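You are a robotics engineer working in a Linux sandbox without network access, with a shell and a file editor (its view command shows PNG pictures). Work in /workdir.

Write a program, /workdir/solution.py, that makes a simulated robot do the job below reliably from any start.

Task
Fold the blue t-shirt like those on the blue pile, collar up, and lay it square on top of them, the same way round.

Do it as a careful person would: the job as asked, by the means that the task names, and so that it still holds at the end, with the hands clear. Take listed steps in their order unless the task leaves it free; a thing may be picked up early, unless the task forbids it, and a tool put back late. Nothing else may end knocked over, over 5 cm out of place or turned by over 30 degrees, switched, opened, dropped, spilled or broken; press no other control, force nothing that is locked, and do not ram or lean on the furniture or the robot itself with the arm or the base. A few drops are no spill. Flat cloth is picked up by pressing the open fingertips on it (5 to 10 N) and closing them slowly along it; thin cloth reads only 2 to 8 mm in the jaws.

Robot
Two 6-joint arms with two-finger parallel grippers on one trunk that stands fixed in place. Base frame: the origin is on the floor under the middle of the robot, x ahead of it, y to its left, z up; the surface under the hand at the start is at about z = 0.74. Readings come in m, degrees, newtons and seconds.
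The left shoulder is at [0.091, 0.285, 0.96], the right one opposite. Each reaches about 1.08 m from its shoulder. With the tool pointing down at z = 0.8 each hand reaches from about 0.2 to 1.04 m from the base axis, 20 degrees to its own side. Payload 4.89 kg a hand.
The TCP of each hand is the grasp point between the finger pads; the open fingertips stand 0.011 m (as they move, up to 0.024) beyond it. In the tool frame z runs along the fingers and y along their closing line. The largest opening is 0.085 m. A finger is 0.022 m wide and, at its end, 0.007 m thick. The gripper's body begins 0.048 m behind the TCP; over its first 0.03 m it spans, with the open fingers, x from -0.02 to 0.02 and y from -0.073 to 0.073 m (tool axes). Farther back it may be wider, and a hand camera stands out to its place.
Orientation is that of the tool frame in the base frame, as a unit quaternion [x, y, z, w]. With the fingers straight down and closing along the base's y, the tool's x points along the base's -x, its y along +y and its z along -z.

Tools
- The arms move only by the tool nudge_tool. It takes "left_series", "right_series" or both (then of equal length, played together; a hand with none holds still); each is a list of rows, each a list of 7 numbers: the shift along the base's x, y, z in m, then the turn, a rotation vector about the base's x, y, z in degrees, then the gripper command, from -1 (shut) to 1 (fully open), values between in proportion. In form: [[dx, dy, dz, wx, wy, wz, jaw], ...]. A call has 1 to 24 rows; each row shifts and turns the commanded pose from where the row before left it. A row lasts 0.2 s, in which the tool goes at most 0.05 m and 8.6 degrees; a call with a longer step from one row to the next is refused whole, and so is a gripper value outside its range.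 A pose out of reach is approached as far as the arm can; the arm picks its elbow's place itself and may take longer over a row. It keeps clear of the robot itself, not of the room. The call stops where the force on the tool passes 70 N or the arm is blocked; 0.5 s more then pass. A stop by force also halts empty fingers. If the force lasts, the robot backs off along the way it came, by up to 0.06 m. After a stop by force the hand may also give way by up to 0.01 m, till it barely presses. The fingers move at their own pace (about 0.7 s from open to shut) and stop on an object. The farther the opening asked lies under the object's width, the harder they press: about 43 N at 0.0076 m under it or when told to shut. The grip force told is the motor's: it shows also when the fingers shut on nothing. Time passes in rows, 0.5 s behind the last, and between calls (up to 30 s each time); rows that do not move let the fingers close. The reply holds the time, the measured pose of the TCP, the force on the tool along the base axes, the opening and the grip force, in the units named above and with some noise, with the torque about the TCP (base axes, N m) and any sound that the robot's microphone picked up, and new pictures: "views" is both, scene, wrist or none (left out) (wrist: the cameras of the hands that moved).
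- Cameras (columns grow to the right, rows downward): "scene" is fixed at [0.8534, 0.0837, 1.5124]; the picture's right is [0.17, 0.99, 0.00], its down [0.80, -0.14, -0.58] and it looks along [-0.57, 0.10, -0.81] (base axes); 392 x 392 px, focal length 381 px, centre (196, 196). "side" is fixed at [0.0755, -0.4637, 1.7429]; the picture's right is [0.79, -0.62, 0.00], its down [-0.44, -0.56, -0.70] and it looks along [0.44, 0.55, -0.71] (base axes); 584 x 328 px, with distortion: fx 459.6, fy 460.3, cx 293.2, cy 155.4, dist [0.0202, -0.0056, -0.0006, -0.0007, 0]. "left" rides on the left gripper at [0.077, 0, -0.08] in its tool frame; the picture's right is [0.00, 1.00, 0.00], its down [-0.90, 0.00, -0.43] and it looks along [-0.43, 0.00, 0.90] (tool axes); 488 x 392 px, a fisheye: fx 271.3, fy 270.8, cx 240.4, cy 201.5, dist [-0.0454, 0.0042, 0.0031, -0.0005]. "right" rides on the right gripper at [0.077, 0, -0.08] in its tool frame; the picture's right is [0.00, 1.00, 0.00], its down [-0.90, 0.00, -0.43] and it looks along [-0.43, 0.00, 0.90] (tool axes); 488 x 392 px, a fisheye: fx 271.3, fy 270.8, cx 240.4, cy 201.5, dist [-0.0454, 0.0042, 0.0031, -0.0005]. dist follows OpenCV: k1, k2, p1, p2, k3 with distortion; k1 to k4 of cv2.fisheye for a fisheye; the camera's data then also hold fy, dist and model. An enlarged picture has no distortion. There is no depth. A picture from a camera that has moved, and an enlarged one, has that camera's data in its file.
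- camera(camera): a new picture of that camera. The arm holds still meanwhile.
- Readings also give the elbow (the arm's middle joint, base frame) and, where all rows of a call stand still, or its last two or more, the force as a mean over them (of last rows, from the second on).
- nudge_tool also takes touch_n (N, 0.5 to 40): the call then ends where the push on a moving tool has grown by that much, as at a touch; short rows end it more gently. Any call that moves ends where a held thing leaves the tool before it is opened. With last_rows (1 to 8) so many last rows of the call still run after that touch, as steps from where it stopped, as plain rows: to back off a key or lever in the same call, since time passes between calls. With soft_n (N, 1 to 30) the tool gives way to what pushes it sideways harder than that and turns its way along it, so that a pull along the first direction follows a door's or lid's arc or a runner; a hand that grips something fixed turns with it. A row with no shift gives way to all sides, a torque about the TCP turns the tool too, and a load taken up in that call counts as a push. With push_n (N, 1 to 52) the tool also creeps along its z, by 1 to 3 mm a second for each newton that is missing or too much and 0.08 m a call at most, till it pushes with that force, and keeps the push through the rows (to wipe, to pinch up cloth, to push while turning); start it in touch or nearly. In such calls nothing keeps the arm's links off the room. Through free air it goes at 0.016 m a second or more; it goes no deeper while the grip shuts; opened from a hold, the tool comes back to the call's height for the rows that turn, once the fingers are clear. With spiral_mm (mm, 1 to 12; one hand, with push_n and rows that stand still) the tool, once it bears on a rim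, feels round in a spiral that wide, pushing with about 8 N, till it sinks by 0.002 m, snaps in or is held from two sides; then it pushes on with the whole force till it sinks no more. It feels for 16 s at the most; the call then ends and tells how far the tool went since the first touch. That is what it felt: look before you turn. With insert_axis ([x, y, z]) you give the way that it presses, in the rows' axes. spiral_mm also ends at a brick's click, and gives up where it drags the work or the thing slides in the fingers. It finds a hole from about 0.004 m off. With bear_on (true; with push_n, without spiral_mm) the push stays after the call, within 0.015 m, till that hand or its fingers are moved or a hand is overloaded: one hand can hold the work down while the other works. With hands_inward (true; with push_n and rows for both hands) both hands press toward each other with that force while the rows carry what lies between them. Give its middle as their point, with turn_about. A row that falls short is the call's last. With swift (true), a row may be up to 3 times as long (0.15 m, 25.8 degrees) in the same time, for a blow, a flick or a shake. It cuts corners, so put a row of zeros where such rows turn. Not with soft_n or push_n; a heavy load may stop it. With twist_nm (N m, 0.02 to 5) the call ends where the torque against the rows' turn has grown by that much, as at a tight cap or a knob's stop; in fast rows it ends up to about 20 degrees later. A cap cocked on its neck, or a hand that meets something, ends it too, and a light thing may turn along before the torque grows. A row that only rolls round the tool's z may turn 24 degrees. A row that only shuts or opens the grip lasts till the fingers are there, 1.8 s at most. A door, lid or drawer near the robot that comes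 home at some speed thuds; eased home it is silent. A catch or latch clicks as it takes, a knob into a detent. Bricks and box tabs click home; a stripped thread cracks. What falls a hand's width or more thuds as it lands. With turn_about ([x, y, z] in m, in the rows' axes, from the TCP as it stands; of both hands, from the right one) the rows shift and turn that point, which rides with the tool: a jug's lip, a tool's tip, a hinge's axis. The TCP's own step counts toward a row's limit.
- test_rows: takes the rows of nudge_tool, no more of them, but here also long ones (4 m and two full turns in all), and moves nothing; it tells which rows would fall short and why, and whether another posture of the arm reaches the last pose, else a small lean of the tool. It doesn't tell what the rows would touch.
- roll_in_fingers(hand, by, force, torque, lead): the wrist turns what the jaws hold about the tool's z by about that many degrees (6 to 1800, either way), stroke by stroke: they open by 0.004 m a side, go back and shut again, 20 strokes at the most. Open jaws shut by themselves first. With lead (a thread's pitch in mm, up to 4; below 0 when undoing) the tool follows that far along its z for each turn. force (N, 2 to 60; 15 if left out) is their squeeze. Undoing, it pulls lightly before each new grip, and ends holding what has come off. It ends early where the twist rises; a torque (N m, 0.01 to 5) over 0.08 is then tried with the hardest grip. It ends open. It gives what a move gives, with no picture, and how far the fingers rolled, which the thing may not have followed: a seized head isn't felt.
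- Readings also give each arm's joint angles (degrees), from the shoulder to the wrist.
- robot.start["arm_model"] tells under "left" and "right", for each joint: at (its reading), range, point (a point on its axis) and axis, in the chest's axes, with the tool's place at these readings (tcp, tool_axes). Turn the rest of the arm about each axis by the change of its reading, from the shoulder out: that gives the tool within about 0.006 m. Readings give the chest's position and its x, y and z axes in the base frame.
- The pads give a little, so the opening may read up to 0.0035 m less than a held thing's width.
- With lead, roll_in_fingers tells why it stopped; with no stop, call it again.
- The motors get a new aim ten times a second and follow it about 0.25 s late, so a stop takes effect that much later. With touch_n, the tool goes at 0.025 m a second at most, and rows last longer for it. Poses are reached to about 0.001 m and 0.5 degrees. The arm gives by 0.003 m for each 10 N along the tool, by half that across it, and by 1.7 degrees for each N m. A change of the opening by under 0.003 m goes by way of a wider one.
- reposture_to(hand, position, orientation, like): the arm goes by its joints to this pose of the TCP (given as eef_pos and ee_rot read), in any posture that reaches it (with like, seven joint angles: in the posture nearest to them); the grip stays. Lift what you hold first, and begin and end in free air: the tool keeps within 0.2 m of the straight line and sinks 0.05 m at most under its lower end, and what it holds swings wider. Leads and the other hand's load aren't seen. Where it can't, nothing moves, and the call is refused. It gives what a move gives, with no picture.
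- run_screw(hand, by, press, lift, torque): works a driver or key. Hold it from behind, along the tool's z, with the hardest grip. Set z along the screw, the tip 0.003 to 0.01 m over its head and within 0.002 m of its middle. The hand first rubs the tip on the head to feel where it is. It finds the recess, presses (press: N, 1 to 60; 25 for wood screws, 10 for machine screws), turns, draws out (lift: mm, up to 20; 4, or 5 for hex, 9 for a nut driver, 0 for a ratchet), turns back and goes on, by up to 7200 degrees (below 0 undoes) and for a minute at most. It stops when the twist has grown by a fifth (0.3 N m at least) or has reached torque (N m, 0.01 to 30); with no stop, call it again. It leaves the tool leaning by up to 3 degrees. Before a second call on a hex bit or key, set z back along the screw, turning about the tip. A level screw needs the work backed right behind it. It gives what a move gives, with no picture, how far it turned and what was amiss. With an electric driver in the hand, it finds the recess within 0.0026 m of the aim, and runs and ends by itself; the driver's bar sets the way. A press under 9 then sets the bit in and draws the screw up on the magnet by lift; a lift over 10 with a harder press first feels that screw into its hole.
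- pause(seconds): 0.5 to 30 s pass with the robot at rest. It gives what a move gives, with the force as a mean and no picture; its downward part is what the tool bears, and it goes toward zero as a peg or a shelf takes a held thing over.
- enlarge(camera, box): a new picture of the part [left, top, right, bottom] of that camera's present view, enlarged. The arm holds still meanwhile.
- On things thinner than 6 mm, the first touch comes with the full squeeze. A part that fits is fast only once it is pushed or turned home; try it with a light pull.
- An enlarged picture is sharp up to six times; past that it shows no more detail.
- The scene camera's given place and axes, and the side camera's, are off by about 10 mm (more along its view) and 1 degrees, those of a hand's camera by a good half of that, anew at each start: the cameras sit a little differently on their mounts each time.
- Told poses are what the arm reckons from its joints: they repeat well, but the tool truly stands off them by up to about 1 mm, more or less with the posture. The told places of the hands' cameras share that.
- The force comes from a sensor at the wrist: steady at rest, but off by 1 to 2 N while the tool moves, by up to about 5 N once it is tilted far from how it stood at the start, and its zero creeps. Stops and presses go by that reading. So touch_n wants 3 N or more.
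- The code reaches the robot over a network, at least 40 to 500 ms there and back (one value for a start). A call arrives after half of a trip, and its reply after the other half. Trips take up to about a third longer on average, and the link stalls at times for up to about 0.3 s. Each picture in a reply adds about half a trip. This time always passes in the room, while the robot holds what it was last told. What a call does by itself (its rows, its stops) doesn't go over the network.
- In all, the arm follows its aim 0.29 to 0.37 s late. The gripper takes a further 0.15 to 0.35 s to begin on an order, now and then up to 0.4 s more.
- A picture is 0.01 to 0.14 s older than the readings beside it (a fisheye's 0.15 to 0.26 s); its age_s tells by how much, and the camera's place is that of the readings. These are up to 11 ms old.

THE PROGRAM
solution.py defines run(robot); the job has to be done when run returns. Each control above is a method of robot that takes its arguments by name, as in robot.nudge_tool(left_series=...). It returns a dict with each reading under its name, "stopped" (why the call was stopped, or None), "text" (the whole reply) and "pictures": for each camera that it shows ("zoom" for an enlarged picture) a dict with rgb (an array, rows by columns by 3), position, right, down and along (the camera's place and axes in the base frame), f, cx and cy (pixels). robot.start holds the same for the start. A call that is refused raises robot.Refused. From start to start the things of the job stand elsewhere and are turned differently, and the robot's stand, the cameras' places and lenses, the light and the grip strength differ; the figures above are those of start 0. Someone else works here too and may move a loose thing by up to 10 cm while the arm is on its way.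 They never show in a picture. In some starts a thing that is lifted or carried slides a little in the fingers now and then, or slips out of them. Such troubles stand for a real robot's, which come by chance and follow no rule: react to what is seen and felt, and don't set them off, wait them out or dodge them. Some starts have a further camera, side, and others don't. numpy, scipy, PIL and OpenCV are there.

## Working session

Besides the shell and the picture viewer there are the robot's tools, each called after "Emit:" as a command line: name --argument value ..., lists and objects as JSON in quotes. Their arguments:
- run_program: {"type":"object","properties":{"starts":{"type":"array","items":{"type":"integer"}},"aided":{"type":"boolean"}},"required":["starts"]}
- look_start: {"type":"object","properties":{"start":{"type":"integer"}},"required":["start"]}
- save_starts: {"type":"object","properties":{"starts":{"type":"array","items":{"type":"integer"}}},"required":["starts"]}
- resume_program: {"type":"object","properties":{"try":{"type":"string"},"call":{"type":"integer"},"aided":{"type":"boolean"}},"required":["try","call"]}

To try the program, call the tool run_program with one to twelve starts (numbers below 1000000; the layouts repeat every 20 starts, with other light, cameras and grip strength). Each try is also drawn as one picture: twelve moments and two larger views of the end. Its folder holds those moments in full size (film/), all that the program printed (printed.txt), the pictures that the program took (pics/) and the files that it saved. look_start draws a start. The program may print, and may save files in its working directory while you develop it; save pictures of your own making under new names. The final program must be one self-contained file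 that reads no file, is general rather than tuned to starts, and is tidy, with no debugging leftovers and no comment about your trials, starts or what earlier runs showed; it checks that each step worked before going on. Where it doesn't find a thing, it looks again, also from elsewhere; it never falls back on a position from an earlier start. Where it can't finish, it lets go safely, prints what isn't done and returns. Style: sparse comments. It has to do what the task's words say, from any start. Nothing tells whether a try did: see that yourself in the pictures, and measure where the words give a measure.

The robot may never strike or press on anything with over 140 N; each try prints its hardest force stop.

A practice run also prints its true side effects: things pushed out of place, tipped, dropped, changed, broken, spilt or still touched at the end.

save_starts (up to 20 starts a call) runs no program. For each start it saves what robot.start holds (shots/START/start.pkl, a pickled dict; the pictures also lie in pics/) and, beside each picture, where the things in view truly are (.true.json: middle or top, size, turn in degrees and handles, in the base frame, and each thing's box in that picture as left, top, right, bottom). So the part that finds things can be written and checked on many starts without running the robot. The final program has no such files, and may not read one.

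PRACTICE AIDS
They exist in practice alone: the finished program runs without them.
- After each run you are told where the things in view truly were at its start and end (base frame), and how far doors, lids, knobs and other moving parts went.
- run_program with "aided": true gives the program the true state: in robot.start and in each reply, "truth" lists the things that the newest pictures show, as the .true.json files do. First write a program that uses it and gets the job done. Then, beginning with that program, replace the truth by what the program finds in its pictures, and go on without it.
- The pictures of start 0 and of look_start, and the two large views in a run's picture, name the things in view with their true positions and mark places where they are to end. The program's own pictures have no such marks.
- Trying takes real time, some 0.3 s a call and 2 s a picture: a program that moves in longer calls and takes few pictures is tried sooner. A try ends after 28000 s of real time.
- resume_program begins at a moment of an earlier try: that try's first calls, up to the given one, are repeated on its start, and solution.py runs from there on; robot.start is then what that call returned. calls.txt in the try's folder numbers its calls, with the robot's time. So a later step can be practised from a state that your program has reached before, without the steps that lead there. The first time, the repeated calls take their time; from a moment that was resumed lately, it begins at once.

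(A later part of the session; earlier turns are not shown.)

View /workdir/my/m.png

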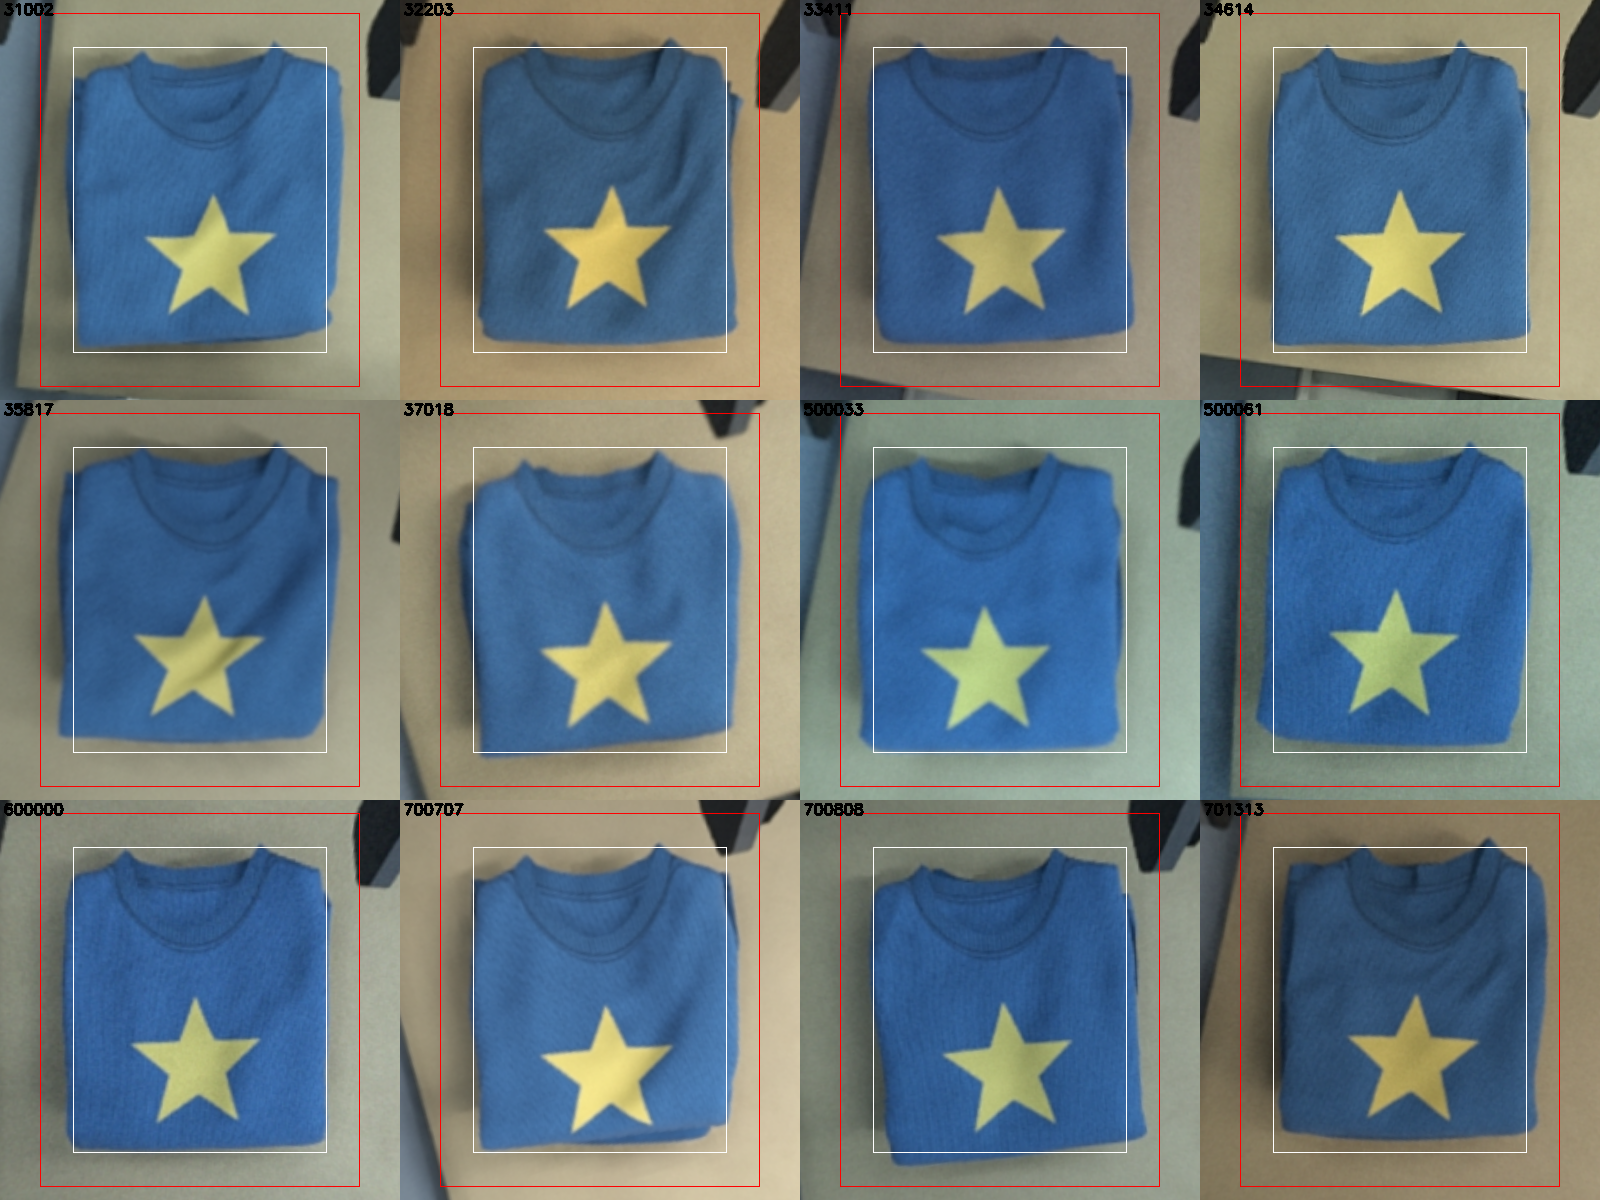

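```bash
cd /workdir && cat solution.py | sed -n 1,480p
```

```text
"""Folds a t-shirt that lies face down and lays it, collar up, on its pile.

Both sides are folded in and the hem is brought up to the shoulders. The packet is spun round,
lifted by its collar end, turned over onto the pile and smoothed. Only the hand cameras are used.
"""
import re
from contextlib import suppress
from itertools import product

import cv2
import numpy as np
from scipy import ndimage
from scipy.optimize import least_squares
from scipy.spatial import cKDTree
from scipy.spatial.transform import Rotation as Rot

HANDS = ("left", "right")
SIDE = {"left": 1, "right": -1}
UP = np.array([0.0, 0.0, 1.0])
TABLE_Z = 0.74
HEM_X = 0.25
TIP = 0.024  # shut fingertips beyond the TCP
OPEN = 0.085
FINGER = 0.007
ATTEMPTS = 4
TOLERANCE = 0.025
SLANT = 62  # between the packet's long axis and the pinches that carry it
SKEW = 6  # the unlike leans of the hands turn the packet between them by this much
LEANS = [*product([(x, y) for y in (10, 0, -8, -16, -24, -30) for x in (10, 25, -10)], [(20, -43), (0, -52), (-20, -52)]),
         *product([(25, -24), (40, -24), (40, -30)], [(30, -38), (38, -36)])]
STROKES = [(0.036, 0, 0.045), (0.036, 0, 0.055), (0.076, -1, 0.06), (0.076, 1, 0.06)]
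SPLAYS = [{"left": a, "right": b} for a, b in sorted(product((0, -5, 5, -10), (0, 5, 10)), key=np.linalg.norm)]


class GiveUp(Exception):
    pass


class Stopped(Exception):
    pass


def unit(deg):
    return np.array([np.cos(np.radians(deg)), np.sin(np.radians(deg))])


def heading(v):
    return float(np.degrees(np.arctan2(v[1], v[0])))


def wrap(deg, period=360.0):
    return (deg + period / 2) % period - period / 2


class Frame:
    """Plane coordinates: u runs toward the collar, v to its left."""

    def __init__(self, origin, yaw):
        self.origin, self.yaw = np.asarray(origin, float), yaw
        self.axes = np.array([unit(yaw), unit(yaw + 90)])

    def local(self, xy):
        return (np.asarray(xy)[..., :2] - self.origin) @ self.axes.T

    def world(self, uv):
        return np.asarray(uv) @ self.axes + self.origin


# ---------------------------------------------------------------- seeing

CELL = 0.002
CORNER = np.array([0.08, -0.50])
GRID = np.stack(np.meshgrid(np.arange(540), np.arange(680), indexing="ij"), -1) * CELL + CORNER


def disc(radius):
    size = 2 * int(round(radius)) + 1
    return cv2.getStructuringElement(cv2.MORPH_ELLIPSE, (size, size))


def grow(mask, radius):
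    return cv2.dilate(mask.astype(np.uint8), disc(radius)) > 0


def shrink(mask, radius):
    return cv2.erode(mask.astype(np.uint8), disc(radius)) > 0


def cleaned(mask, radius):
    return grow(shrink(mask, radius), radius)


def blobs(mask):
    labels, count = ndimage.label(mask)
    sizes = np.bincount(labels.ravel())[1:]
    return [labels == k + 1 for k in np.argsort(-sizes)[:6]]


def area(mask):
    return mask.sum() * CELL ** 2


def outline(mask):
    contours, _ = cv2.findContours(mask.astype(np.uint8), cv2.RETR_EXTERNAL, cv2.CHAIN_APPROX_NONE)
    return max(contours, key=len)[:, 0, ::-1] * CELL + CORNER


def lookup(grid, xy):
    index = np.rint((np.asarray(xy) - CORNER) / CELL).astype(int)
    index = np.clip(index, 0, np.array(grid.shape) - 1)
    return grid[index[..., 0], index[..., 1]]


def table_colour(rgb):
    """In a wide view the table is the warmest of the large surfaces."""
    lit = rgb[rgb[..., 0] > 0.42 * np.percentile(rgb[..., 0], 80)]
    tint = np.log(lit[:, 2] / lit[:, 0])
    return np.median(lit[abs(tint - np.percentile(tint, 20)) < 0.1], axis=0)


class View:
    """A fisheye picture, sorted into blue cloth, its yellow print and the table."""

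    def __init__(self, hand, pic, tool, mounts, colours):
        self.hand, self.pic, self.tool, self.mounts = hand, pic, tool, mounts
        rgb = cv2.GaussianBlur(np.asarray(pic["rgb"], np.float32), (0, 0), 0.8) + 4
        if hand not in colours:
            colours[hand] = table_colour(rgb)
        red, green, blue = np.moveaxis(rgb / colours[hand], -1, 0)
        self.tint = np.log(blue / red)
        lit, glare = red > 0.4, rgb[..., 0] > 250
        self.blue = cleaned((self.tint > 0.8) & (rgb[..., 2] > 28), 1)
        self.table = cleaned((abs(self.tint) < 0.16) & lit | glare, 2)
        warm = self.tint < np.where(ndimage.binary_fill_holes(self.blue), 0.1, -0.25)
        self.yellow = cleaned(warm & lit & (green > 0.8 * red), 1)
        self.cloth = (self.tint > 0.52) & grow(self.blue, 2) | grow(self.yellow, 4)

    def camera(self, mount=None):
        mount = self.mounts[self.hand] if mount is None else mount
        axes = np.array([self.pic[k] for k in ("right", "down", "along")], float).T
        return self.pic["position"] + axes @ mount[3:], axes @ Rot.from_rotvec(mount[:3]).as_matrix()

    def distort(self, theta):
        return 1 + theta ** 2 * np.polyval(np.asarray(self.pic["dist"])[3::-1], theta ** 2)

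    def project(self, points, mount=None):
        position, axes = self.camera(mount)
        p = (points - position) @ axes
        r = np.hypot(p[..., 0], p[..., 1]) + 1e-9
        theta = np.minimum(np.arctan2(r, p[..., 2]), 1.5)
        scale = (theta * self.distort(theta) / r)[..., None]
        return p[..., :2] * scale * [self.pic["f"], self.pic["fy"]] + [self.pic["cx"] - 0.5, self.pic["cy"] - 0.5]

    def rays(self, pixels):
        q = (pixels + 0.5 - [self.pic["cx"], self.pic["cy"]]) / [self.pic["f"], self.pic["fy"]]
        r = theta = np.linalg.norm(q, axis=1) + 1e-9
        for _ in range(6):
            theta = r / self.distort(theta)
        return np.column_stack([q * (np.sin(theta) / r)[:, None], np.cos(theta)])

    def land(self, rays, z, mount=None):
        position, axes = self.camera(mount)
        d = rays @ axes.T
        return position[:2] + d[:, :2] * ((z - position[2]) / np.minimum(d[:, 2], -1e-3))[:, None]

    def sample(self, image, xy, z):
        uv = self.project(np.dstack([xy, np.full(xy.shape[:2], z)])).astype(np.float32)
        return cv2.remap(image.astype(np.float32), uv[..., 0], uv[..., 1], cv2.INTER_LINEAR)

    def votes(self, z):
        """Seen from above: 1 for cloth, -1 for bare table, 0 where neither shows."""
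        bare = grow(self.table, 2) & ~self.cloth
        return self.sample(self.cloth.astype(np.float32) - bare, GRID, z)

    def edge_rays(self):
        """Rays to the places where cloth meets the table."""
        fine = cv2.resize(self.tint.astype(np.float32), None, fx=3, fy=3, interpolation=cv2.INTER_LINEAR)
        contours, _ = cv2.findContours((fine > 0.52).astype(np.uint8), cv2.RETR_LIST, cv2.CHAIN_APPROX_NONE)
        points = np.vstack([np.zeros((0, 2), int)] + [c[::3, 0] for c in contours if len(c) > 90])
        good = grow(self.blue, 3) & grow(self.table, 4)
        good[:4] = good[-4:] = good[:, :4] = good[:, -4:] = False
        points = points[good[points[:, 1] // 3, points[:, 0] // 3]]
        return self.rays((points + 0.5) / 3 - 0.5)


def cloth_map(views, z):
    votes = sum(view.votes(z) for view in views)
    return ndimage.binary_fill_holes(cleaned(votes > 0.01, 1))


def missing(view, mask, z):
    """Where the view shows bare table well inside the mask."""
    return shrink(mask, 0.008 / CELL) & cleaned(view.votes(z) < -0.5, 3)


def surplus(view, mask, z):
    """Where the view shows cloth well outside the mask."""
    return ~grow(mask, 0.012 / CELL) & (view.votes(z) > 0.5)


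def cores_of(mask, depth):
    """What lies that deep inside the mask: one core for each piece of cloth, also where they touch."""
    return [core for core in blobs(shrink(mask, depth / CELL)) if area(core) > 4e-4]


def split_pile(mask):
    cores = cores_of(mask, 0.05)
    if len(cores) < 2:
        return None, None
    distance = [ndimage.distance_transform_edt(~core) * CELL for core in cores[:2]]
    pile = mask & (distance[1] < 0.075) & (distance[1] < distance[0])
    return blobs(mask & ~pile)[0], blobs(pile)[0]


def finger_misfit(views):
    """Finds the open fingertips in one camera; returns their miss in pixels as a function of its mount."""
    w, y, z = 0.011, 0.043, 0.0093
    edges = [([w, y + 0.003, z], [w, y + 0.006, z]), ([-w, y, z - 0.008], [-w, y, z - 0.028]),
             ([w, y + FINGER, z - 0.002], [w, y + FINGER, z - 0.008]), ([0.008, y, z], [-0.006, y, z])]
    view, (tcp, rot) = views[0], views[0].tool
    image = np.log(np.max([np.max(v.pic["rgb"], axis=2) for v in views], axis=0).astype(np.float32) + 60)
    points, normals = [], []
    for side in (1, -1):
        inside = view.project(tcp + rot.apply([0, side * (y + 0.003), 0]), np.zeros(6))
        for ends in edges:
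            line = tcp + rot.apply(np.linspace(*ends, 5) * [1, side, 1])
            pixels = view.project(line, np.zeros(6))
            normal = unit(heading(pixels[-1] - pixels[0]) + 90)
            points.append(line)
            normals.append([normal * np.sign(normal @ (pixels[2] - inside))] * 5)
    points, normals = np.vstack(points), np.vstack(normals)

    def contrast(pixels, reach):
        ahead, behind = (np.moveaxis((pixels + s * reach * normals)[..., ::-1], -1, 0) for s in (1, -1))
        return ndimage.map_coordinates(image, ahead, order=1) - ndimage.map_coordinates(image, behind, order=1)

    shifts = np.mgrid[-18:19, -18:19, -18:19].reshape(3, -1, 1).transpose(1, 2, 0) * 0.001
    trials = view.project(points + shifts, np.zeros(6))
    pixels = trials[np.clip(contrast(trials, 2.5), -0.3, 0.4).sum(1).argmax()]
    steps = np.linspace(-3.5, 3.5, 29)
    rise = np.maximum(contrast(pixels + steps[:, None, None] * normals, 1), 1e-3) ** 4
    pixels = pixels + (steps @ rise / rise.sum(0))[:, None] * normals
    return lambda mount: ((view.project(points, mount) - pixels) * normals).sum(1)


def calibrate(views, region, z):
    """Fits the cameras' mounts to their fingertips and so that a flat outline is the same in all views."""
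    mounts = views[0].mounts
    rays = [view.edge_rays() for view in views]
    rays = [r[lookup(region, view.land(r, z))] for view, r in zip(views, rays)]
    used = [(view, r) for view, r in zip(views, rays) if len(r) > 100]
    if {view.hand for view, _ in used} != set(HANDS):
        return np.inf
    fingers = [finger_misfit([view for view in views if view.hand == hand]) for hand in HANDS]
    spread = np.tile([0.012] * 3 + [0.006] * 3, 2)

    def landed(x):
        x = dict(zip(HANDS, (x * spread).reshape(2, 6)))
        return [view.land(r, z, x[view.hand]) for view, r in used]

    def misses(x, pairs):
        p = landed(x)
        return np.concatenate([((p[i][a] - p[j][b]) * n).sum(1) for i, j, a, b, n in pairs])

    def costs(x, pairs):
        tips = [misfit(mount) for misfit, mount in zip(fingers, (x * spread).reshape(2, 6))]
        return np.concatenate([misses(x, pairs) / 0.002, *tips, x * 0.7])

    x = np.zeros(12)
    for gate in (0.03, 0.015, 0.008, 0.005):
        points, pairs = landed(x), []
        for j, target in enumerate(points):
            tree = cKDTree(target)
            near = target[tree.query(target, 9)[1]]
            near -= near.mean(1, keepdims=True)
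            normals = np.linalg.eigh(near.transpose(0, 2, 1) @ near)[1][..., 0]
            for i in range(j):
                a = np.arange(0, len(points[i]), 4)
                gap, b = tree.query(points[i][a])
                pairs.append((i, j, a[gap < gate], b[gap < gate], normals[b[gap < gate]]))
        x = least_squares(costs, x, args=(pairs,), loss="soft_l1", max_nfev=15).x
    mounts.update(zip(HANDS, (x * spread).reshape(2, 6)))
    points = landed(x)
    gaps = [cKDTree(np.vstack(points[:i] + points[i + 1:])).query(p)[0] for i, p in enumerate(points)]
    return max(np.percentile(gap, 70) for gap in gaps)


def table_limits(views):
    """How far the table goes ahead and to the left; walls may stand beyond."""
    seen = sum(view.sample(view.table, GRID, TABLE_Z) for view in views)
    top = blobs(shrink(seen > 0.5, 4))[0]
    ends = [np.where(top, GRID[..., k], -1).max(axis=k) for k in (0, 1)]
    return np.array([np.percentile(e[e > -1], 70) for e in ends]) + 4 * CELL


def surface_height(views, region):
    """The level at which the print on a piece of cloth agrees between the views."""
    xy = GRID[region][None, ::2]
    levels = np.arange(TABLE_Z, TABLE_Z + 0.13, 0.002)
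    scores = []
    for z in levels:
        prints = np.array([view.sample(view.yellow, xy, z) for view in views])
        plain = np.array([view.sample(view.blue, xy, z) for view in views])
        same = (prints.sum(0) ** 2 - (prints ** 2).sum(0)).sum()
        scores.append(same / (same + 4 * (prints.sum(0) * plain.sum(0)).sum() + prints.sum() + 1))
    return levels[np.argmax(scores)] if max(scores) > 0.25 else None


class Box:
    """The rectangle that best matches an outline; its frame sits in the middle."""

    def __init__(self, mask, yaw):
        self.mask, self.points = mask, outline(mask)
        centre, _, angle = cv2.minAreaRect(self.points.astype(np.float32))
        self.frame = Frame(centre, yaw + wrap(angle - yaw, 90))
        for _ in range(3):
            uv = self.frame.local(self.points)
            self.length, self.width = np.ptp(uv, axis=0)
            left, right = self.edge(1), self.edge(-1)
            ends = [np.percentile(uv[s * uv[:, 0] > 0.4 * self.length, 0], 50 + 25 * s) for s in (-1, 1)]
            self.length, self.width = ends[1] - ends[0], left[1] - right[1]
            slope, middle = (left + right) / 2
            self.frame = Frame(self.frame.world([np.mean(ends), middle]), self.frame.yaw + heading([1, slope]))
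        self.overhang = (abs(self.frame.local(self.points)) - [self.length / 2, self.width / 2]).max()

    def edge(self, side):
        u, v = self.frame.local(self.points).T
        on = (abs(u) < 0.36 * self.length) & (side * v > 0)
        return np.polyfit(u[on], v[on], 1)

    def collar_yaw(self):
        """The direction of the side that is least straight."""
        def waviness(yaw):
            u, v = Frame(self.frame.origin, yaw).local(self.points).T
            on = (u > 0) & (abs(v) < 0.38 * self.width)
            return np.std(u[on] - np.polyval(np.polyfit(v[on], u[on], 2), v[on]))

        return max(self.frame.yaw + 90 * np.arange(-1, 3), key=waviness)


class Shirt:
    """The outline of the open shirt; its frame sits in the middle of the hem."""

    def __init__(self, mask):
        self.mask, points = mask, outline(mask)
        centre = GRID[mask].mean(0)
        tree = cKDTree(points)

        def asymmetry(yaw):
            frame = Frame(centre, yaw)
            return tree.query(frame.world(frame.local(points[::4]) * [1, -1]))[0].mean()

        yaw = min(np.arange(-90, 90, 2.0), key=asymmetry)
        yaw = min(yaw + np.arange(-2, 2, 0.1), key=asymmetry)
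        self.asymmetry = asymmetry(yaw)
        u, v = Frame(centre, yaw).local(points).T
        if u[abs(v).argmax()] < 0:
            yaw, u, v = wrap(yaw + 180), -u, -v
        hem = np.median(u[u < u.min() + 0.012]) - CELL
        self.frame = Frame(centre + hem * unit(yaw), yaw)
        self.shape = self.frame.local(points)
        self.length = self.shape[:, 0].max() + CELL

    def shoulder(self, v):
        """How far the shoulder lies below the collar's tips at that distance from the middle."""
        return self.length - self.shape[abs(abs(self.shape[:, 1]) - v) < 0.004, 0].max()

    def corners(self, side):
        """The outermost points of the cloth on that side, at the sleeve and at the hem; v counts outward."""
        uv = self.frame.local(outline(self.mask)) * [1, side]
        u = np.interp(uv[:, 0], [uv[:, 0].min(), uv[:, 0].max()], [0, 1])
        top, bottom = uv[u > 0.65], uv[u < 0.3]
        return top[(top @ [0.25, 1]).argmax()], bottom[(bottom @ [-0.7, 1]).argmax()] + [-CELL, CELL]

    def follow(self, mask, side):
        """Moves the frame to where the shirt now lies, going by the side that was left alone."""
        own = self.frame.local(outline(self.mask))
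        own = own[side * own[:, 1] > 0]
        points = outline(mask)
        tree, fits = cKDTree(points), []
        uv = self.frame.local(points)
        moved = [(uv[:, 0].min() + uv[:, 0].max() - self.length) / 2,
                 side * ((side * uv[:, 1]).max() - (side * own[:, 1]).max())]
        for frame in (self.frame, Frame(self.frame.world(moved), self.frame.yaw)):
            for _ in range(60):
                gap, index = tree.query(frame.world(own))
                keep = gap < max(0.008, 2.5 * np.percentile(gap, 75))
                a, b = own[keep], points[index[keep]]
                m = (a - a.mean(0)).T @ (b - b.mean(0))
                yaw = heading([m[0, 0] + m[1, 1], m[0, 1] - m[1, 0]])
                frame = Frame(b.mean(0) - Frame([0, 0], yaw).world(a.mean(0)), yaw)
            fits.append((np.percentile(gap, 85), frame))
        self.mask, self.frame = mask, min(fits, key=lambda fit: fit[0])[1]


# ---------------------------------------------------------------- moving
# A pose is [x, y, z of the shut fingertips, yaw, lean toward +x, lean toward +y, opening].

def pose(xy, z, yaw=0.0, lean=(0.0, 0.0), gap=OPEN):
    return np.array([xy[0], xy[1], z, yaw, lean[0], lean[1], gap], float)


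def changed(p, shift=(0.0, 0.0), rise=0.0, gap=None):
    return pose(p[:2] + shift, p[2] + rise, p[3], p[4:6], p[6] if gap is None else gap)


def rotation(p):
    lean = Rot.from_rotvec([-p[5], p[4], 0], degrees=True)
    return lean * Rot.from_euler("z", p[3], degrees=True) * Rot.from_quat([0, 1, 0, 0])


def posed(tip, rot, gap):
    back = -rot.apply(UP)
    lean = heading([back[2], np.hypot(*back[:2])]) * unit(heading(back))
    yaw = -(rotation(pose([0, 0], 0, 0, lean)).inv() * rot).as_rotvec(degrees=True)[2]
    return pose(tip, tip[2], yaw, lean, gap)


def fingertip(p, toward, thickness=0.0):
    """The inner edge of the fingertip on that side, seen from the pose's point."""
    rot, half = rotation(p), max(p[6], thickness) / 2
    side = np.sign(rot.apply([0, 1, 0])[:2] @ toward)
    return rot.apply([0, side * half, np.sqrt(0.0572 ** 2 - (half - 0.006) ** 2) - 0.0572])


def on_finger(p, toward, thickness=0.0):
    """The pose that has the fingertip on that side at p's point."""
    return np.append(p[:3] - fingertip(p, toward, thickness), p[3:])


def between(a, b, count):
    return list(np.linspace(a, b, count + 1)[1:])


def arm_shape(hand, p):
    """Spheres (x, y, z, radius) along the arm in that pose, or None if it is out of reach."""
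    side, tip = SIDE[hand], p[:3]
    base = np.array([0.06, 0.42 * side, 0.96])
    x, y, z = rotation(p).as_matrix().T
    wrist = tip - 0.266 * z
    radius = np.linalg.norm((wrist - base)[:2])
    if radius < 0.2:
        return None
    pan = heading(wrist - base) + side * np.degrees(np.arcsin(0.134 / radius))
    ahead, left = np.append(unit(pan), 0), np.append(unit(pan + 90), 0)
    inward = -side * left
    link = np.cross(z, left)
    joint = wrist - 0.1 * link / np.linalg.norm(link)
    forearm = joint - 0.127 * inward
    out, rise = (forearm - base) @ ahead, forearm[2] - base[2]
    span = np.hypot(out, rise)
    if not 0.16 < span < 0.808:
        return None
    slope = np.arctan2(rise, out) + np.arccos((0.425 ** 2 + span ** 2 - 0.392 ** 2) / (2 * 0.425 * span))
    elbow = base + 0.425 * (np.cos(slope) * ahead + np.sin(slope) * UP)
    parts = [(base + 0.04 * inward, base + 0.158 * inward, 0.06), (base + 0.138 * inward, elbow + 0.138 * inward, 0.05),
             (elbow, elbow + 0.147 * inward, 0.055), (elbow, forearm, 0.04), (forearm - 0.02 * inward, joint, 0.04),
             (joint, wrist, 0.045), (wrist - 0.02 * z, tip - 0.12 * z, 0.04),
             (tip - 0.085 * z - 0.05 * y, tip - 0.085 * z + 0.05 * y, 0.022),
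             (tip - 0.104 * z + 0.077 * x, tip - 0.14 * z + 0.05 * x, 0.022), (tip - 0.01 * z, tip - 0.08 * z, 0.015)]
    return np.vstack([np.linspace([*a, r], [*b, r], 9) for a, b, r in parts])


def arm_gap(a, b):
    return (np.linalg.norm(a[:, None, :3] - b[:, :3], axis=2) - a[:, 3:] - b[:, 3]).min()


def room_gap(shape, limits):
    """Distance to the table, to its far and left ends and to the robot's stand."""
    moving = shape[18:]
    stand = np.hypot(np.maximum(moving[:, 0] - 0.17, 0), np.maximum(moving[:, 2] - 0.80, 0))
    wrist = shape[27:54, 2].min() - TABLE_Z - 0.072
    return min(wrist, (np.minimum((limits - moving[:, :2]).min(1), stand - 0.01) - moving[:, 3]).min())


class Arms:
    REST = {"left": pose([0.50, 0.28], 1.02), "right": pose([0.45, -0.18], 1.02)}

    def __init__(self, robot):
        self.robot, self.state = robot, robot.start
```

```bash
cd /workdir && cat solution.py | sed -n 481,961p
```

```text
        self.gap = {hand: OPEN for hand in HANDS}
        self.limits = np.array([np.inf, np.inf])

    def tool(self, hand):
        return np.array(self.state[hand + "_eef_pos"]), Rot.from_quat(self.state[hand + "_ee_rot"])

    def pose(self, hand):
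        tcp, rot = self.tool(hand)
        return posed(tcp + TIP * rot.apply(UP), rot, self.gap[hand])

    def holding(self, hands):
        return all(0.0012 < self.state[hand + "_finger_gap"] < 0.016 for hand in hands)

    def blocked(self):
        stop = self.state["stopped"]
        return bool(stop) and "left the tool" not in stop

    def push(self, hand):
        return self.state[hand + "_wrist_force"][2]

    def clearance(self, poses):
        """The least room that the arms have in these poses; negative if they cannot be taken."""
        shapes = [arm_shape(hand, p) for hand, p in poses.items()]
        if any(shape is None for shape in shapes):
            return -1.0
        gaps = [room_gap(shape, self.limits) for shape in shapes]
        return min(gaps + [arm_gap(*shapes) - 0.025] if len(shapes) == 2 else gaps)

    def path_clearance(self, paths):
        return min(self.clearance(dict(zip(paths, poses))) for poses in zip(*paths.values()))

    def roomiest(self, plans, poses):
        """The first plan whose poses leave the arms room, or else the one that comes nearest to it."""
        tried = []
        for plan in plans:
            tried.append((self.path_clearance(poses(plan)), plan))
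            if tried[-1][0] > 0.002:
                break
        room, plan = max(tried, key=lambda entry: entry[0])
        if room < -0.012:
            raise GiveUp("the arms have no room")
        return plan

    def follow(self, paths, step=0.04, loaded=False, **options):
        """Runs through lists of poses, one list for each hand that moves."""
        dense = {hand: [self.pose(hand)] for hand in paths}
        for goals in zip(*paths.values()):
            deltas = [goal - dense[hand][-1] for hand, goal in zip(paths, goals)]
            count = max(max(np.linalg.norm(d[:3]) / step, np.linalg.norm(d[3:6]) / 7.0) for d in deltas)
            for hand, goal in zip(paths, goals):
                dense[hand] += between(dense[hand][-1], goal, max(1, int(np.ceil(count))))
        rows = {hand: [self.row(a, b) for a, b in zip(poses, poses[1:])] for hand, poses in dense.items()}
        total = len(next(iter(rows.values())))
        for first in range(0, total, 24):
            try:
                self.send({hand: r[first:first + 24] for hand, r in rows.items()}, **options)
            except Stopped as stop:
                # Cloth that comes off an open finger also stops a call.
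                freed = re.search(r"row (\d+).*left the tool", str(stop))
                if loaded or not freed:
                    raise
                done = min(first + int(freed[1]), total)
                return self.follow({hand: poses[done:] for hand, poses in dense.items()}, step, **options)
            for hand in paths:
                miss = (self.pose(hand) - dense[hand][min(first + 24, total)])[:2 if options else 3]
                if np.linalg.norm(miss) > 0.012:
                    raise Stopped(f"the {hand} hand fell short of its goal")

    def carry(self, paths):
        """Follows the paths with cloth in the jaws; tells whether it arrived in all of them."""
        try:
            self.follow(paths, 0.035, loaded=True)
        except Stopped:
            return False
        return self.holding(paths)

    def way_back(self, paths):
        misses = sum(np.linalg.norm((path - self.pose(hand))[:, :3], axis=1) for hand, path in paths.items())
        return {hand: path[misses.argmin()::-1] for hand, path in paths.items()}

    @staticmethod
    def row(a, b):
        ra, rb = rotation(a), rotation(b)
        shift = b[:3] - a[:3] - TIP * (rb.apply(UP) - ra.apply(UP))
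        return [*shift, *(rb * ra.inv()).as_rotvec(degrees=True), np.clip(2 * b[6] / OPEN - 1, -1, 1)]

    def send(self, rows, **options):
        series = {hand + "_series": np.array(r, float).tolist() for hand, r in rows.items()}
        self.state = self.robot.nudge_tool(**series, **options)
        self.gap.update({hand: (r[-1][6] + 1) * OPEN / 2 for hand, r in rows.items()})
        if self.state["stopped"]:
            raise Stopped(self.state["stopped"])

    def hold(self, hands, count, **options):
        self.send({hand: [[0] * 6 + [2 * self.gap[hand] / OPEN - 1]] * count for hand in hands}, **options)

    def travel(self, goals):
        """Takes the empty hands to these poses, above all that is on the table and clear of each other."""
        now = {hand: self.pose(hand) for hand in HANDS}
        goals = {**now, **goals}

        def high(poses):
            return {hand: changed(p, rise=max(0, TABLE_Z + 0.12 - p[2])) for hand, p in poses.items()}

        a, b = high(now), high(goals)
        for via in ([], [{**a, "left": b["left"]}], [{**a, "right": b["right"]}], [self.REST],
                    [{**a, "right": self.REST["right"]}, {**b, "right": self.REST["right"]}]):
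            stops = [a, *via, b]
            paths = {hand: [p for s, t in zip(stops, stops[1:]) for p in between(s[hand], t[hand], 8)] for hand in HANDS}
            if self.path_clearance(paths) > min(0, self.clearance(a), self.clearance(b)) - 0.003:
                return self.follow({hand: [stop[hand] for stop in stops + [goals]] for hand in HANDS})
        raise GiveUp("the arms have no clear way")


# ---------------------------------------------------------------- planning
# A plan gives each hand its grip and the poses that lift the cloth, lay it down and leave it.

class Grip:
    """A pinch at an edge: the inner finger stays at `spot`, the outer one comes in along `out`."""

    def __init__(self, edge, out, bite, yaw, splay=0.0, margin=0.009, thickness=0.0015):
        self.out, self.gap, self.thickness = out, bite + margin, thickness
        self.spot = edge - bite * out
        self.yaw = yaw + wrap(heading(out) - 90 - yaw, 180)
        self.lean = splay * unit(self.yaw)

    def pose(self, height, share=1.0):
        """The inner fingertip is at that height, the outer one lower by the cloth's thickness."""
        gap = share * self.gap
        lean = self.lean + self.out * heading([max(gap, 0.02), self.thickness])
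        return on_finger(pose(self.spot, TABLE_Z + height, self.yaw, lean, gap), -self.out, self.thickness)

    def turn_over(self, start, end, height, lean, committed):
        """An arc of 14 poses; cloth that slips before the `committed` one is taken back."""
        span = end - start
        yaw = self.yaw + 2 * wrap(heading(span) - 90 - self.yaw, 180)
        first = pose(start, TABLE_Z + 0.004, self.yaw, self.lean, 0)
        last = pose(end, TABLE_Z + height, yaw, lean * unit(heading(span)), 0)
        rises = 0.37 * np.linalg.norm(span) * np.sin(np.linspace(0, np.pi, 15)[1:]) ** 1.2
        arc = [changed(p, rise=rise) for p, rise in zip(between(first, last, 14), rises)]
        away = unit(2 * heading(span) - heading(-self.out))
        return self, [changed(first, rise=0.005)] + arc[:committed], arc[committed:], release(last, span, away)


def release(last, toward, away):
    """Opens with the finger on that side at rest and strokes the freed edge down."""
    free = on_finger(changed(last, gap=0.04), toward)
    return between(last, free, 3) + [free, changed(free, 0.02 * away, 0.008), changed(free, 0.03 * away, 0.05)]


def loose_corners(shirt, side, width):
    """For each hand the corner that still lies outside, its outward direction, the bite and the fold line."""
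    cuff, hem = shirt.corners(side)
    corners = {"left": (cuff, 82, 0.035, width / 2 + 0.005), "right": (hem, 125, 0.04, width / 2)}
    return {hand: (corner, out, min(bite, 0.55 * (corner[1] - line)), line)
            for hand, (corner, out, bite, line) in corners.items() if corner[1] > line + 0.03}


def side_plans(shirt, side, corners):
    frame, mirror = shirt.frame, np.array([1, side])
    for splays, lean in product(SPLAYS, (34, 24, 14)):
        plan = {}
        for hand, (corner, out, bite, line) in corners.items():
            grip = Grip(frame.world(corner * mirror), unit(frame.yaw + side * out), bite, 0, splays[hand])
            u, v = frame.local(grip.spot) * mirror
            plan[hand] = grip.turn_over(grip.spot, frame.world([u, side * (2 * line - v + 0.005)]), 0.026, lean, 7)
        yield plan


def hem_plans(strip, shoulder):
    """The strip is first drawn toward the robot, to leave the hands room at its far end."""
    frame = strip.frame
    u, v = frame.local(strip.points).T
    slack = frame.world([u.min(), 0])[0] - HEM_X
    for lean, pull, splay in product((32, 22, 12), (slack, slack + 0.04, slack - 0.04), (3, 6)):
        plan, back = {}, -max(pull, 0) * frame.axes[0]
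        for hand, side in SIDE.items():
            across = np.polyval(strip.edge(side), u.min()) - side * 0.02
            hem = frame.world([u[abs(v - across) < 0.011].min(), across])
            grip = Grip(hem, -frame.axes[0], 0.03, -90 * side, -splay, 0.012, 0.003)
            end = frame.world([u.max() - shoulder - 0.034, across - 0.005])
            plan[hand] = grip.turn_over(grip.spot + back, end + back, 0.034, lean, 12)
        yield plan


def stack_plans(packet, pile, top):
    """The packet is lifted by its collar end and laid, folded end first and held taut, on the pile."""
    source = Frame(packet.frame.world([-packet.length / 2, 0]), wrap(packet.frame.yaw - 180))
    target = Frame(pile.frame.world([-0.001, -0.004]), pile.frame.yaw + SKEW)
    reach = -source.local(packet.points)[:, 0].min() - 0.066
    high, low = top + reach + 0.04, top + 0.024

    def plan(hand, lean):
        side = SIDE[hand]
        v = -np.polyval(packet.edge(-side), packet.length / 2) - side * 0.036
        lane = Frame(source.world([-reach, v]), source.yaw + side * (180 - SLANT))
        along, across = lane.local(packet.points).T
        bite = along[abs(across) < 0.014].max()
        grip = Grip(lane.world([bite, 0]), lane.axes[0], bite, -side * (90 + SLANT), 0, 0.012, 0.0075)

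        lift = [grip.pose(0.008, 0)]
        for a in range(15, 91, 15):
            turn = Rot.from_euler("zyz", [side * SLANT, a - 180, source.yaw], degrees=True)
            xy = source.world([-reach * unit(a)[0] ** 1.3, v + side * 0.01 * a / 90])
            rot = turn * rotation(pose([0, 0], 0, -90 * side, (180 - a, 0)))
            lift.append(posed([*xy, TABLE_Z + 0.004 + reach * unit(a)[1]], rot, 0))
        hang = changed(lift[-1], rise=high - lift[-1][2])
        yaw = target.yaw + side * (SLANT - 90)
        above = pose(target.world([-packet.length / 2, v + side * 0.017 - 0.006]), high, yaw, lean, 0)
        last = pose(target.world([reach - packet.length / 2, v + side * 0.017]), low, yaw, lean, 0)
        turned = np.append(0.7 * hang[:3] + 0.3 * above[:3], above[3:])
        lift += [hang] + between(hang, turned, 4) + between(turned, above, 3)
        lay = list(np.linspace(changed(above, rise=-0.05), last, 6))

        free = on_finger(changed(last, rise=-0.003, gap=0.035), lean)
        clear = changed(free, 0.04 * unit(target.yaw + side * SLANT), 0.004)
        clear[5] -= 8 * (hand == "left")
        leave = between(last, free, 3) + [free, free, clear]
        # One hand lets go after the other, or the taut packet would spring aside.
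        leave = leave + [clear] * 6 if hand == "left" else [last] * 6 + leave
        return grip, lift, lay, leave + [changed(clear, rise=0.05)]

    for leans in LEANS:
        yield {hand: plan(hand, lean) for hand, lean in zip(HANDS, leans)}


def spread_plans(pile, top):
    """Strokes in which the fingertips part: evenly on the collar, and toward each side on the chest."""
    frame = pile.frame

    def at(below_collar, side, height, gap, lean):
        middle = frame.world([pile.length / 2 - below_collar, side * (gap / 2 - 0.016)])
        p = pose(middle, top + height, frame.yaw, lean * frame.axes[0], gap)
        return (on_finger(p, frame.axes[1]) + on_finger(p, -frame.axes[1])) / 2

    for strokes, lean in product((STROKES, STROKES[:-1]), (0, -10, 10, -20, -30)):
        path = []
        for below_collar, side, gap in strokes:
            steps = [(0.05, gap)] * 3 + [(0, g) for g in (gap, *np.linspace(gap, OPEN, 6), OPEN, OPEN)] + [(0.05, OPEN)]
            path += [at(below_collar, side, *step, lean) for step in steps]
        yield {"left": path}


# ---------------------------------------------------------------- the job

class Job:
    def __init__(self, robot):
        self.robot, self.arms = robot, Arms(robot)
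        self.mounts, self.colours = {hand: np.zeros(6) for hand in HANDS}, {}
        self.shirt = self.packet = self.pile = self.pile_top = None

    def look(self, hands=HANDS):
        pictures = {hand: self.robot.camera(camera=hand)["pictures"][hand] for hand in hands}
        return [View(hand, pic, self.arms.tool(hand), self.mounts, self.colours) for hand, pic in pictures.items()]

    def survey(self):
        """Calibrates the hand cameras and finds the shirt, the pile and the table's ends."""
        flat = TABLE_Z + 0.002
        for ahead, up in ((0.0, 0.0), (0.08, 0.06), (-0.04, 0.1)):
            views = []
            for left, right in ((pose([0.42, 0.34], 1.12, 0, (8, -3)), pose([0.42, -0.12], 1.12, 0, (8, -5))),
                                (pose([0.56, 0.27], 1.04, -75), pose([0.56, -0.12], 1.04, 75)),
                                (pose([0.62, 0.22], 1.0, 0, (25, -12)), pose([0.62, -0.04], 1.0, 0, (25, -12)))):
                self.arms.travel({"left": changed(left, (ahead, 0), up), "right": changed(right, (ahead, 0), up)})
                views += self.look()
            shirt, pile = split_pile(cloth_map(views, flat))
            if shirt is None or calibrate(views, grow(shirt, 15) & ~grow(pile, 20), flat) > 0.004:
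                continue
            shirt, pile = split_pile(cloth_map(views, flat))
            if shirt is None:
                continue
            self.arms.limits = table_limits(views)
            self.shirt, self.pile = Shirt(shirt), Box(pile, 0)
            level = surface_height(views, grow(pile, 15))
            if level and self.shirt.asymmetry < 0.008:
                self.pile_top = level + 0.008
                return self.find_pile()
        raise GiveUp("no open shirt and pile were found")

    def find_pile(self):
        arms = self.arms
        for up in (0.2, 0.2, 0.26, 0.32):
            before = self.pile.frame.origin
            places = (pose(before + [0.02, -aside], self.pile_top + up, 0, (18, -lean))
                      for aside, lean in product((0.01, 0.06, 0.12), (5, 12, 20, 28)))
            arms.travel({**Arms.REST, "left": arms.roomiest(places, lambda p: {"left": [p]})})
            view, = self.look(["left"])
            mask = cloth_map([view], self.pile_top - 0.016)
            prints = view.sample(view.yellow, GRID, self.pile_top) > 0.5
            cores = [core for core in cores_of(mask, 0.04) if (core & prints).any()]
            if cores:
                mask = blobs(mask & grow(cores[0], 0.058 / CELL))[0]
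                self.pile = Box(mask, heading(GRID[mask].mean(0) - GRID[mask & prints].mean(0)))
                if np.linalg.norm(self.pile.frame.origin - before) < 0.04:
                    return
        raise GiveUp("the pile could not be measured")

    def find_cloth(self, centre, length, height):
        """Looks from both sides at the piece of cloth that was last about `centre`."""
        z, ahead = (1.08, -0.02) if length > 0.3 else (0.98, 0.02)
        x = max(centre[0] + ahead, 0.38)
        for up in (0.0, 0.1):
            self.arms.travel({hand: pose([x, centre[1] + 0.115 * SIDE[hand]], z + up, 0, (8, 0)) for hand in HANDS})
            mask = cloth_map(self.look(), TABLE_Z + height)
            cores = cores_of(mask, 0.04)
            places = cKDTree([centre, self.pile.frame.origin])
            own = [core for core in cores if places.query(GRID[core].mean(0))[1] == 0]
            if own:
                near = ndimage.distance_transform_edt(~own[0])
                for other in (ndimage.distance_transform_edt(~core) for core in cores if core is not own[0]):
                    mask &= (other > near) | (other > 0.06 / CELL)
                return next(piece for piece in blobs(mask) if (piece & own[0]).any())
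        raise GiveUp("the shirt was lost from sight")

    def find_shirt(self, side, shift=(0.0, 0.0)):
        shirt = self.shirt
        shirt.follow(self.find_cloth(shirt.frame.world([shirt.length / 2, 0]) + shift, shirt.length, 0.004), side)

    def find_packet(self, centre):
        mask = self.find_cloth(centre, self.pile.length, 0.012)
        self.packet = packet = Box(mask, Box(mask, 0).collar_yaw())
        misses = packet.length - self.pile.length, packet.width - self.pile.width, packet.overhang
        return max(np.abs(misses)) < 1.4 * TOLERANCE

    def in_place(self, mask, hands):
        """Whether the cloth below these hands still lies where it was seen."""
        for view in self.look(hands):
            distance = np.linalg.norm(GRID - view.tool[0][:2], axis=2)
            extra = surplus(view, mask, TABLE_Z + 0.004) & ~grow(self.pile.mask, 0.04 / CELL)
            if area(missing(view, mask, TABLE_Z + 0.004) & (distance < 0.2) | extra & (distance < 0.07)) > 3e-4:
                return False
        return True

    def pile_in_place(self):
        view, = self.look(["right"])
        core = shrink(self.pile.mask, 3)
        return all(area(missing(view, core, z)) < 3e-4 for z in (TABLE_Z + 0.01, self.pile_top - 0.012))

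    def press(self, hands, force):
        for _ in range(4):
            self.arms.hold(hands, 5, push_n=force)
            if all(self.arms.push(hand) > 0.6 * force for hand in hands):
                return

    def drag(self, hand, start, force, mask, shift=(0.0, 0.0), turn=0.0):
        """Slides and spins cloth on the table under two fingertips."""
        arms = self.arms
        arms.travel({**Arms.REST, hand: changed(start, rise=0.08)})
        if self.in_place(mask, [hand]):
            arms.follow({hand: [start]})
            self.press([hand], force)
            end = changed(arms.pose(hand), shift)
            end[3] += turn
            arms.follow({hand: [end]}, 0.01, push_n=force)
            arms.follow({hand: [changed(arms.pose(hand), rise=0.06)]}, 0.02)

    def pinch(self, grips):
        arms, paths = self.arms, {}
        arms.follow({hand: [grip.pose(0.009 + grip.thickness)] for hand, grip in grips.items()})
        self.press(grips, 6.5)
        for hand, grip in grips.items():
            height = arms.pose(hand)[2] - grip.pose(0)[2]
            paths[hand] = [grip.pose(height, share / 6) for share in (5, 4, 3, 2, 1, 0, 0)]
        arms.follow(paths, push_n=6.5)
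        return arms.holding(grips)

    def lay_over(self, plans, mask, ready=lambda: True):
        """Carries out the first plan that has room. Cloth that does not come up well is put back."""
        arms = self.arms
        plan = arms.roomiest(plans, lambda plan: {hand: [grip.pose(0.12), grip.pose(0.0)] + lift[::2] + lay + leave[-2:]
                                                  for hand, (grip, lift, lay, leave) in plan.items()})
        grips, lifts, lays, leaves = (dict(zip(plan, part)) for part in zip(*plan.values()))
        arms.travel({**Arms.REST, **{hand: grip.pose(0.07) for hand, grip in grips.items()}})
        if not self.in_place(mask, grips):
            return False
        if self.pinch(grips) and arms.carry(lifts) and ready() and (arms.carry(lays) or not arms.blocked()):
            arms.follow({hand: lays[hand][-1:] + leaves[hand] for hand in grips}, 0.02)
            return True
        blocked = arms.blocked()
        arms.carry(arms.way_back({hand: lifts[hand] + lays[hand] for hand in grips}))
        arms.follow({hand: lifts[hand][:1] + release(lifts[hand][0], -grip.out, grip.out)
                     for hand, grip in grips.items()}, 0.02)
        if blocked:
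            raise GiveUp("an arm was blocked")
        return False

    def make_room(self, spare=0.0):
        """Draws the shirt to where the hands reach it and have space, if it is not there."""
        shirt = self.shirt
        too_near = 0.26 + 0.8 * max(shirt.frame.origin[1] - 0.07, 0) - GRID[shirt.mask][:, 0].min()
        too_far = shirt.frame.world(shirt.corners(-1)[0] * [1, -1]) @ [1, -0.8] - 0.89
        ahead = too_near if too_near > 0 else -max(too_far, 0)
        shift = np.array([ahead if abs(ahead) > 0.025 - spare else 0.0, 0.0])
        aside = 0.05 - np.linalg.norm(self.pile.points - shirt.frame.world(shirt.corners(1)[0]) - shift, axis=1).min()
        shift[1] = -aside if aside > 0.025 - spare else 0.0
        if shift.any():
            line = GRID[shirt.mask].mean(0) + np.arange(0, 0.3, CELL)[:, None] * unit(heading(shift))
            spot = line[lookup(shrink(shirt.mask, 0.035 / CELL), line)][-1]
            start = pose(spot, TABLE_Z + 0.008, wrap(heading(shift), 180), gap=0.07)
            hand = max(HANDS, key=lambda hand: self.arms.clearance({**Arms.REST, hand: start}))
            self.drag(hand, start, 3.5, shirt.mask, shift)
            self.find_shirt(1, shift)

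    def fold_side(self, side):
        shirt = self.shirt
        for _ in range(ATTEMPTS):
            self.make_room()
            corners = loose_corners(shirt, side, self.pile.width)
            if corners:
                self.lay_over(side_plans(shirt, side, corners), shirt.mask)
                self.find_shirt(-side)
            if not loose_corners(shirt, side, self.pile.width):
                return
        raise GiveUp("a side does not stay folded in")

    def fold_hem(self):
        shirt = self.shirt
        strip = Box(shirt.mask, shirt.frame.yaw)
        for _ in range(ATTEMPTS):
            if strip.length < 0.85 * shirt.length or abs(strip.width - self.pile.width) > 1.4 * TOLERANCE:
                raise GiveUp("the shirt does not lie as an even strip")
            self.lay_over(hem_plans(strip, shirt.shoulder(strip.width / 2)), strip.mask)
            middle = strip.frame.world([HEM_X + strip.length / 2 - strip.frame.origin[0], 0])
            strip = Box(self.find_cloth(middle, shirt.length, 0.004), strip.frame.yaw)
            if strip.length < 0.7 * shirt.length and self.find_packet(strip.frame.origin):
                return
        raise GiveUp("the hem could not be brought up")

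    def stack(self):
        for _ in range(ATTEMPTS + 1):
            packet = self.packet
            centre, turn = packet.frame.origin, wrap(180 - packet.frame.yaw)
            if abs(turn) > 12:
                self.drag("right", pose(centre, TABLE_Z + 0.016, -turn / 2), 4.0, packet.mask, turn=turn + 4 * np.sign(turn))
            else:
                self.find_pile()
                if self.lay_over(stack_plans(packet, self.pile, self.pile_top), packet.mask, self.pile_in_place):
                    return
            if not self.find_packet(centre):
                raise GiveUp("the packet has come undone")
        raise GiveUp("the packet could not be carried")

    def smooth(self):
        strokes = self.arms.roomiest(spread_plans(self.pile, self.pile_top), lambda plan: plan)
        self.arms.travel({**Arms.REST, "left": strokes["left"][0]})
        self.arms.follow(strokes, 0.02)

    def inspect(self):
        below = self.pile
        self.pile_top += 0.02
        self.find_pile()
        out = abs(below.frame.local(self.pile.points)) - [below.length / 2, below.width / 2]
        if out.max() > below.overhang + TOLERANCE:
            raise GiveUp(f"the shirt stands {out.max():.3f} m over the pile's edge")

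    def withdraw(self):
        arms = self.arms
        arms.follow({hand: [changed(arms.pose(hand), rise=0.01, gap=max(arms.gap[hand], 0.03))] * 4 for hand in HANDS})
        arms.travel(Arms.REST)


def run(robot):
    job = Job(robot)
    steps = [("find the shirt and the pile", job.survey),
             ("make room", lambda: job.make_room(0.01)),
             ("fold in the first side", lambda: job.fold_side(-1)),
             ("fold in the second side", lambda: job.fold_side(1)),
             ("fold the hem up", job.fold_hem),
             ("lay the shirt on the pile", job.stack),
             ("smooth it", job.smooth),
             ("see it lie square", job.inspect)]
    troubles = GiveUp, Stopped, robot.Refused
    try:
        while steps:
            steps[0][1]()
            steps.pop(0)
        print("The shirt lies folded on the pile.")
    except troubles as trouble:
        print(f"Stopped: {trouble}. Not done: {', '.join(name for name, _ in steps)}.")
    with suppress(*troubles):
        job.withdraw()
```

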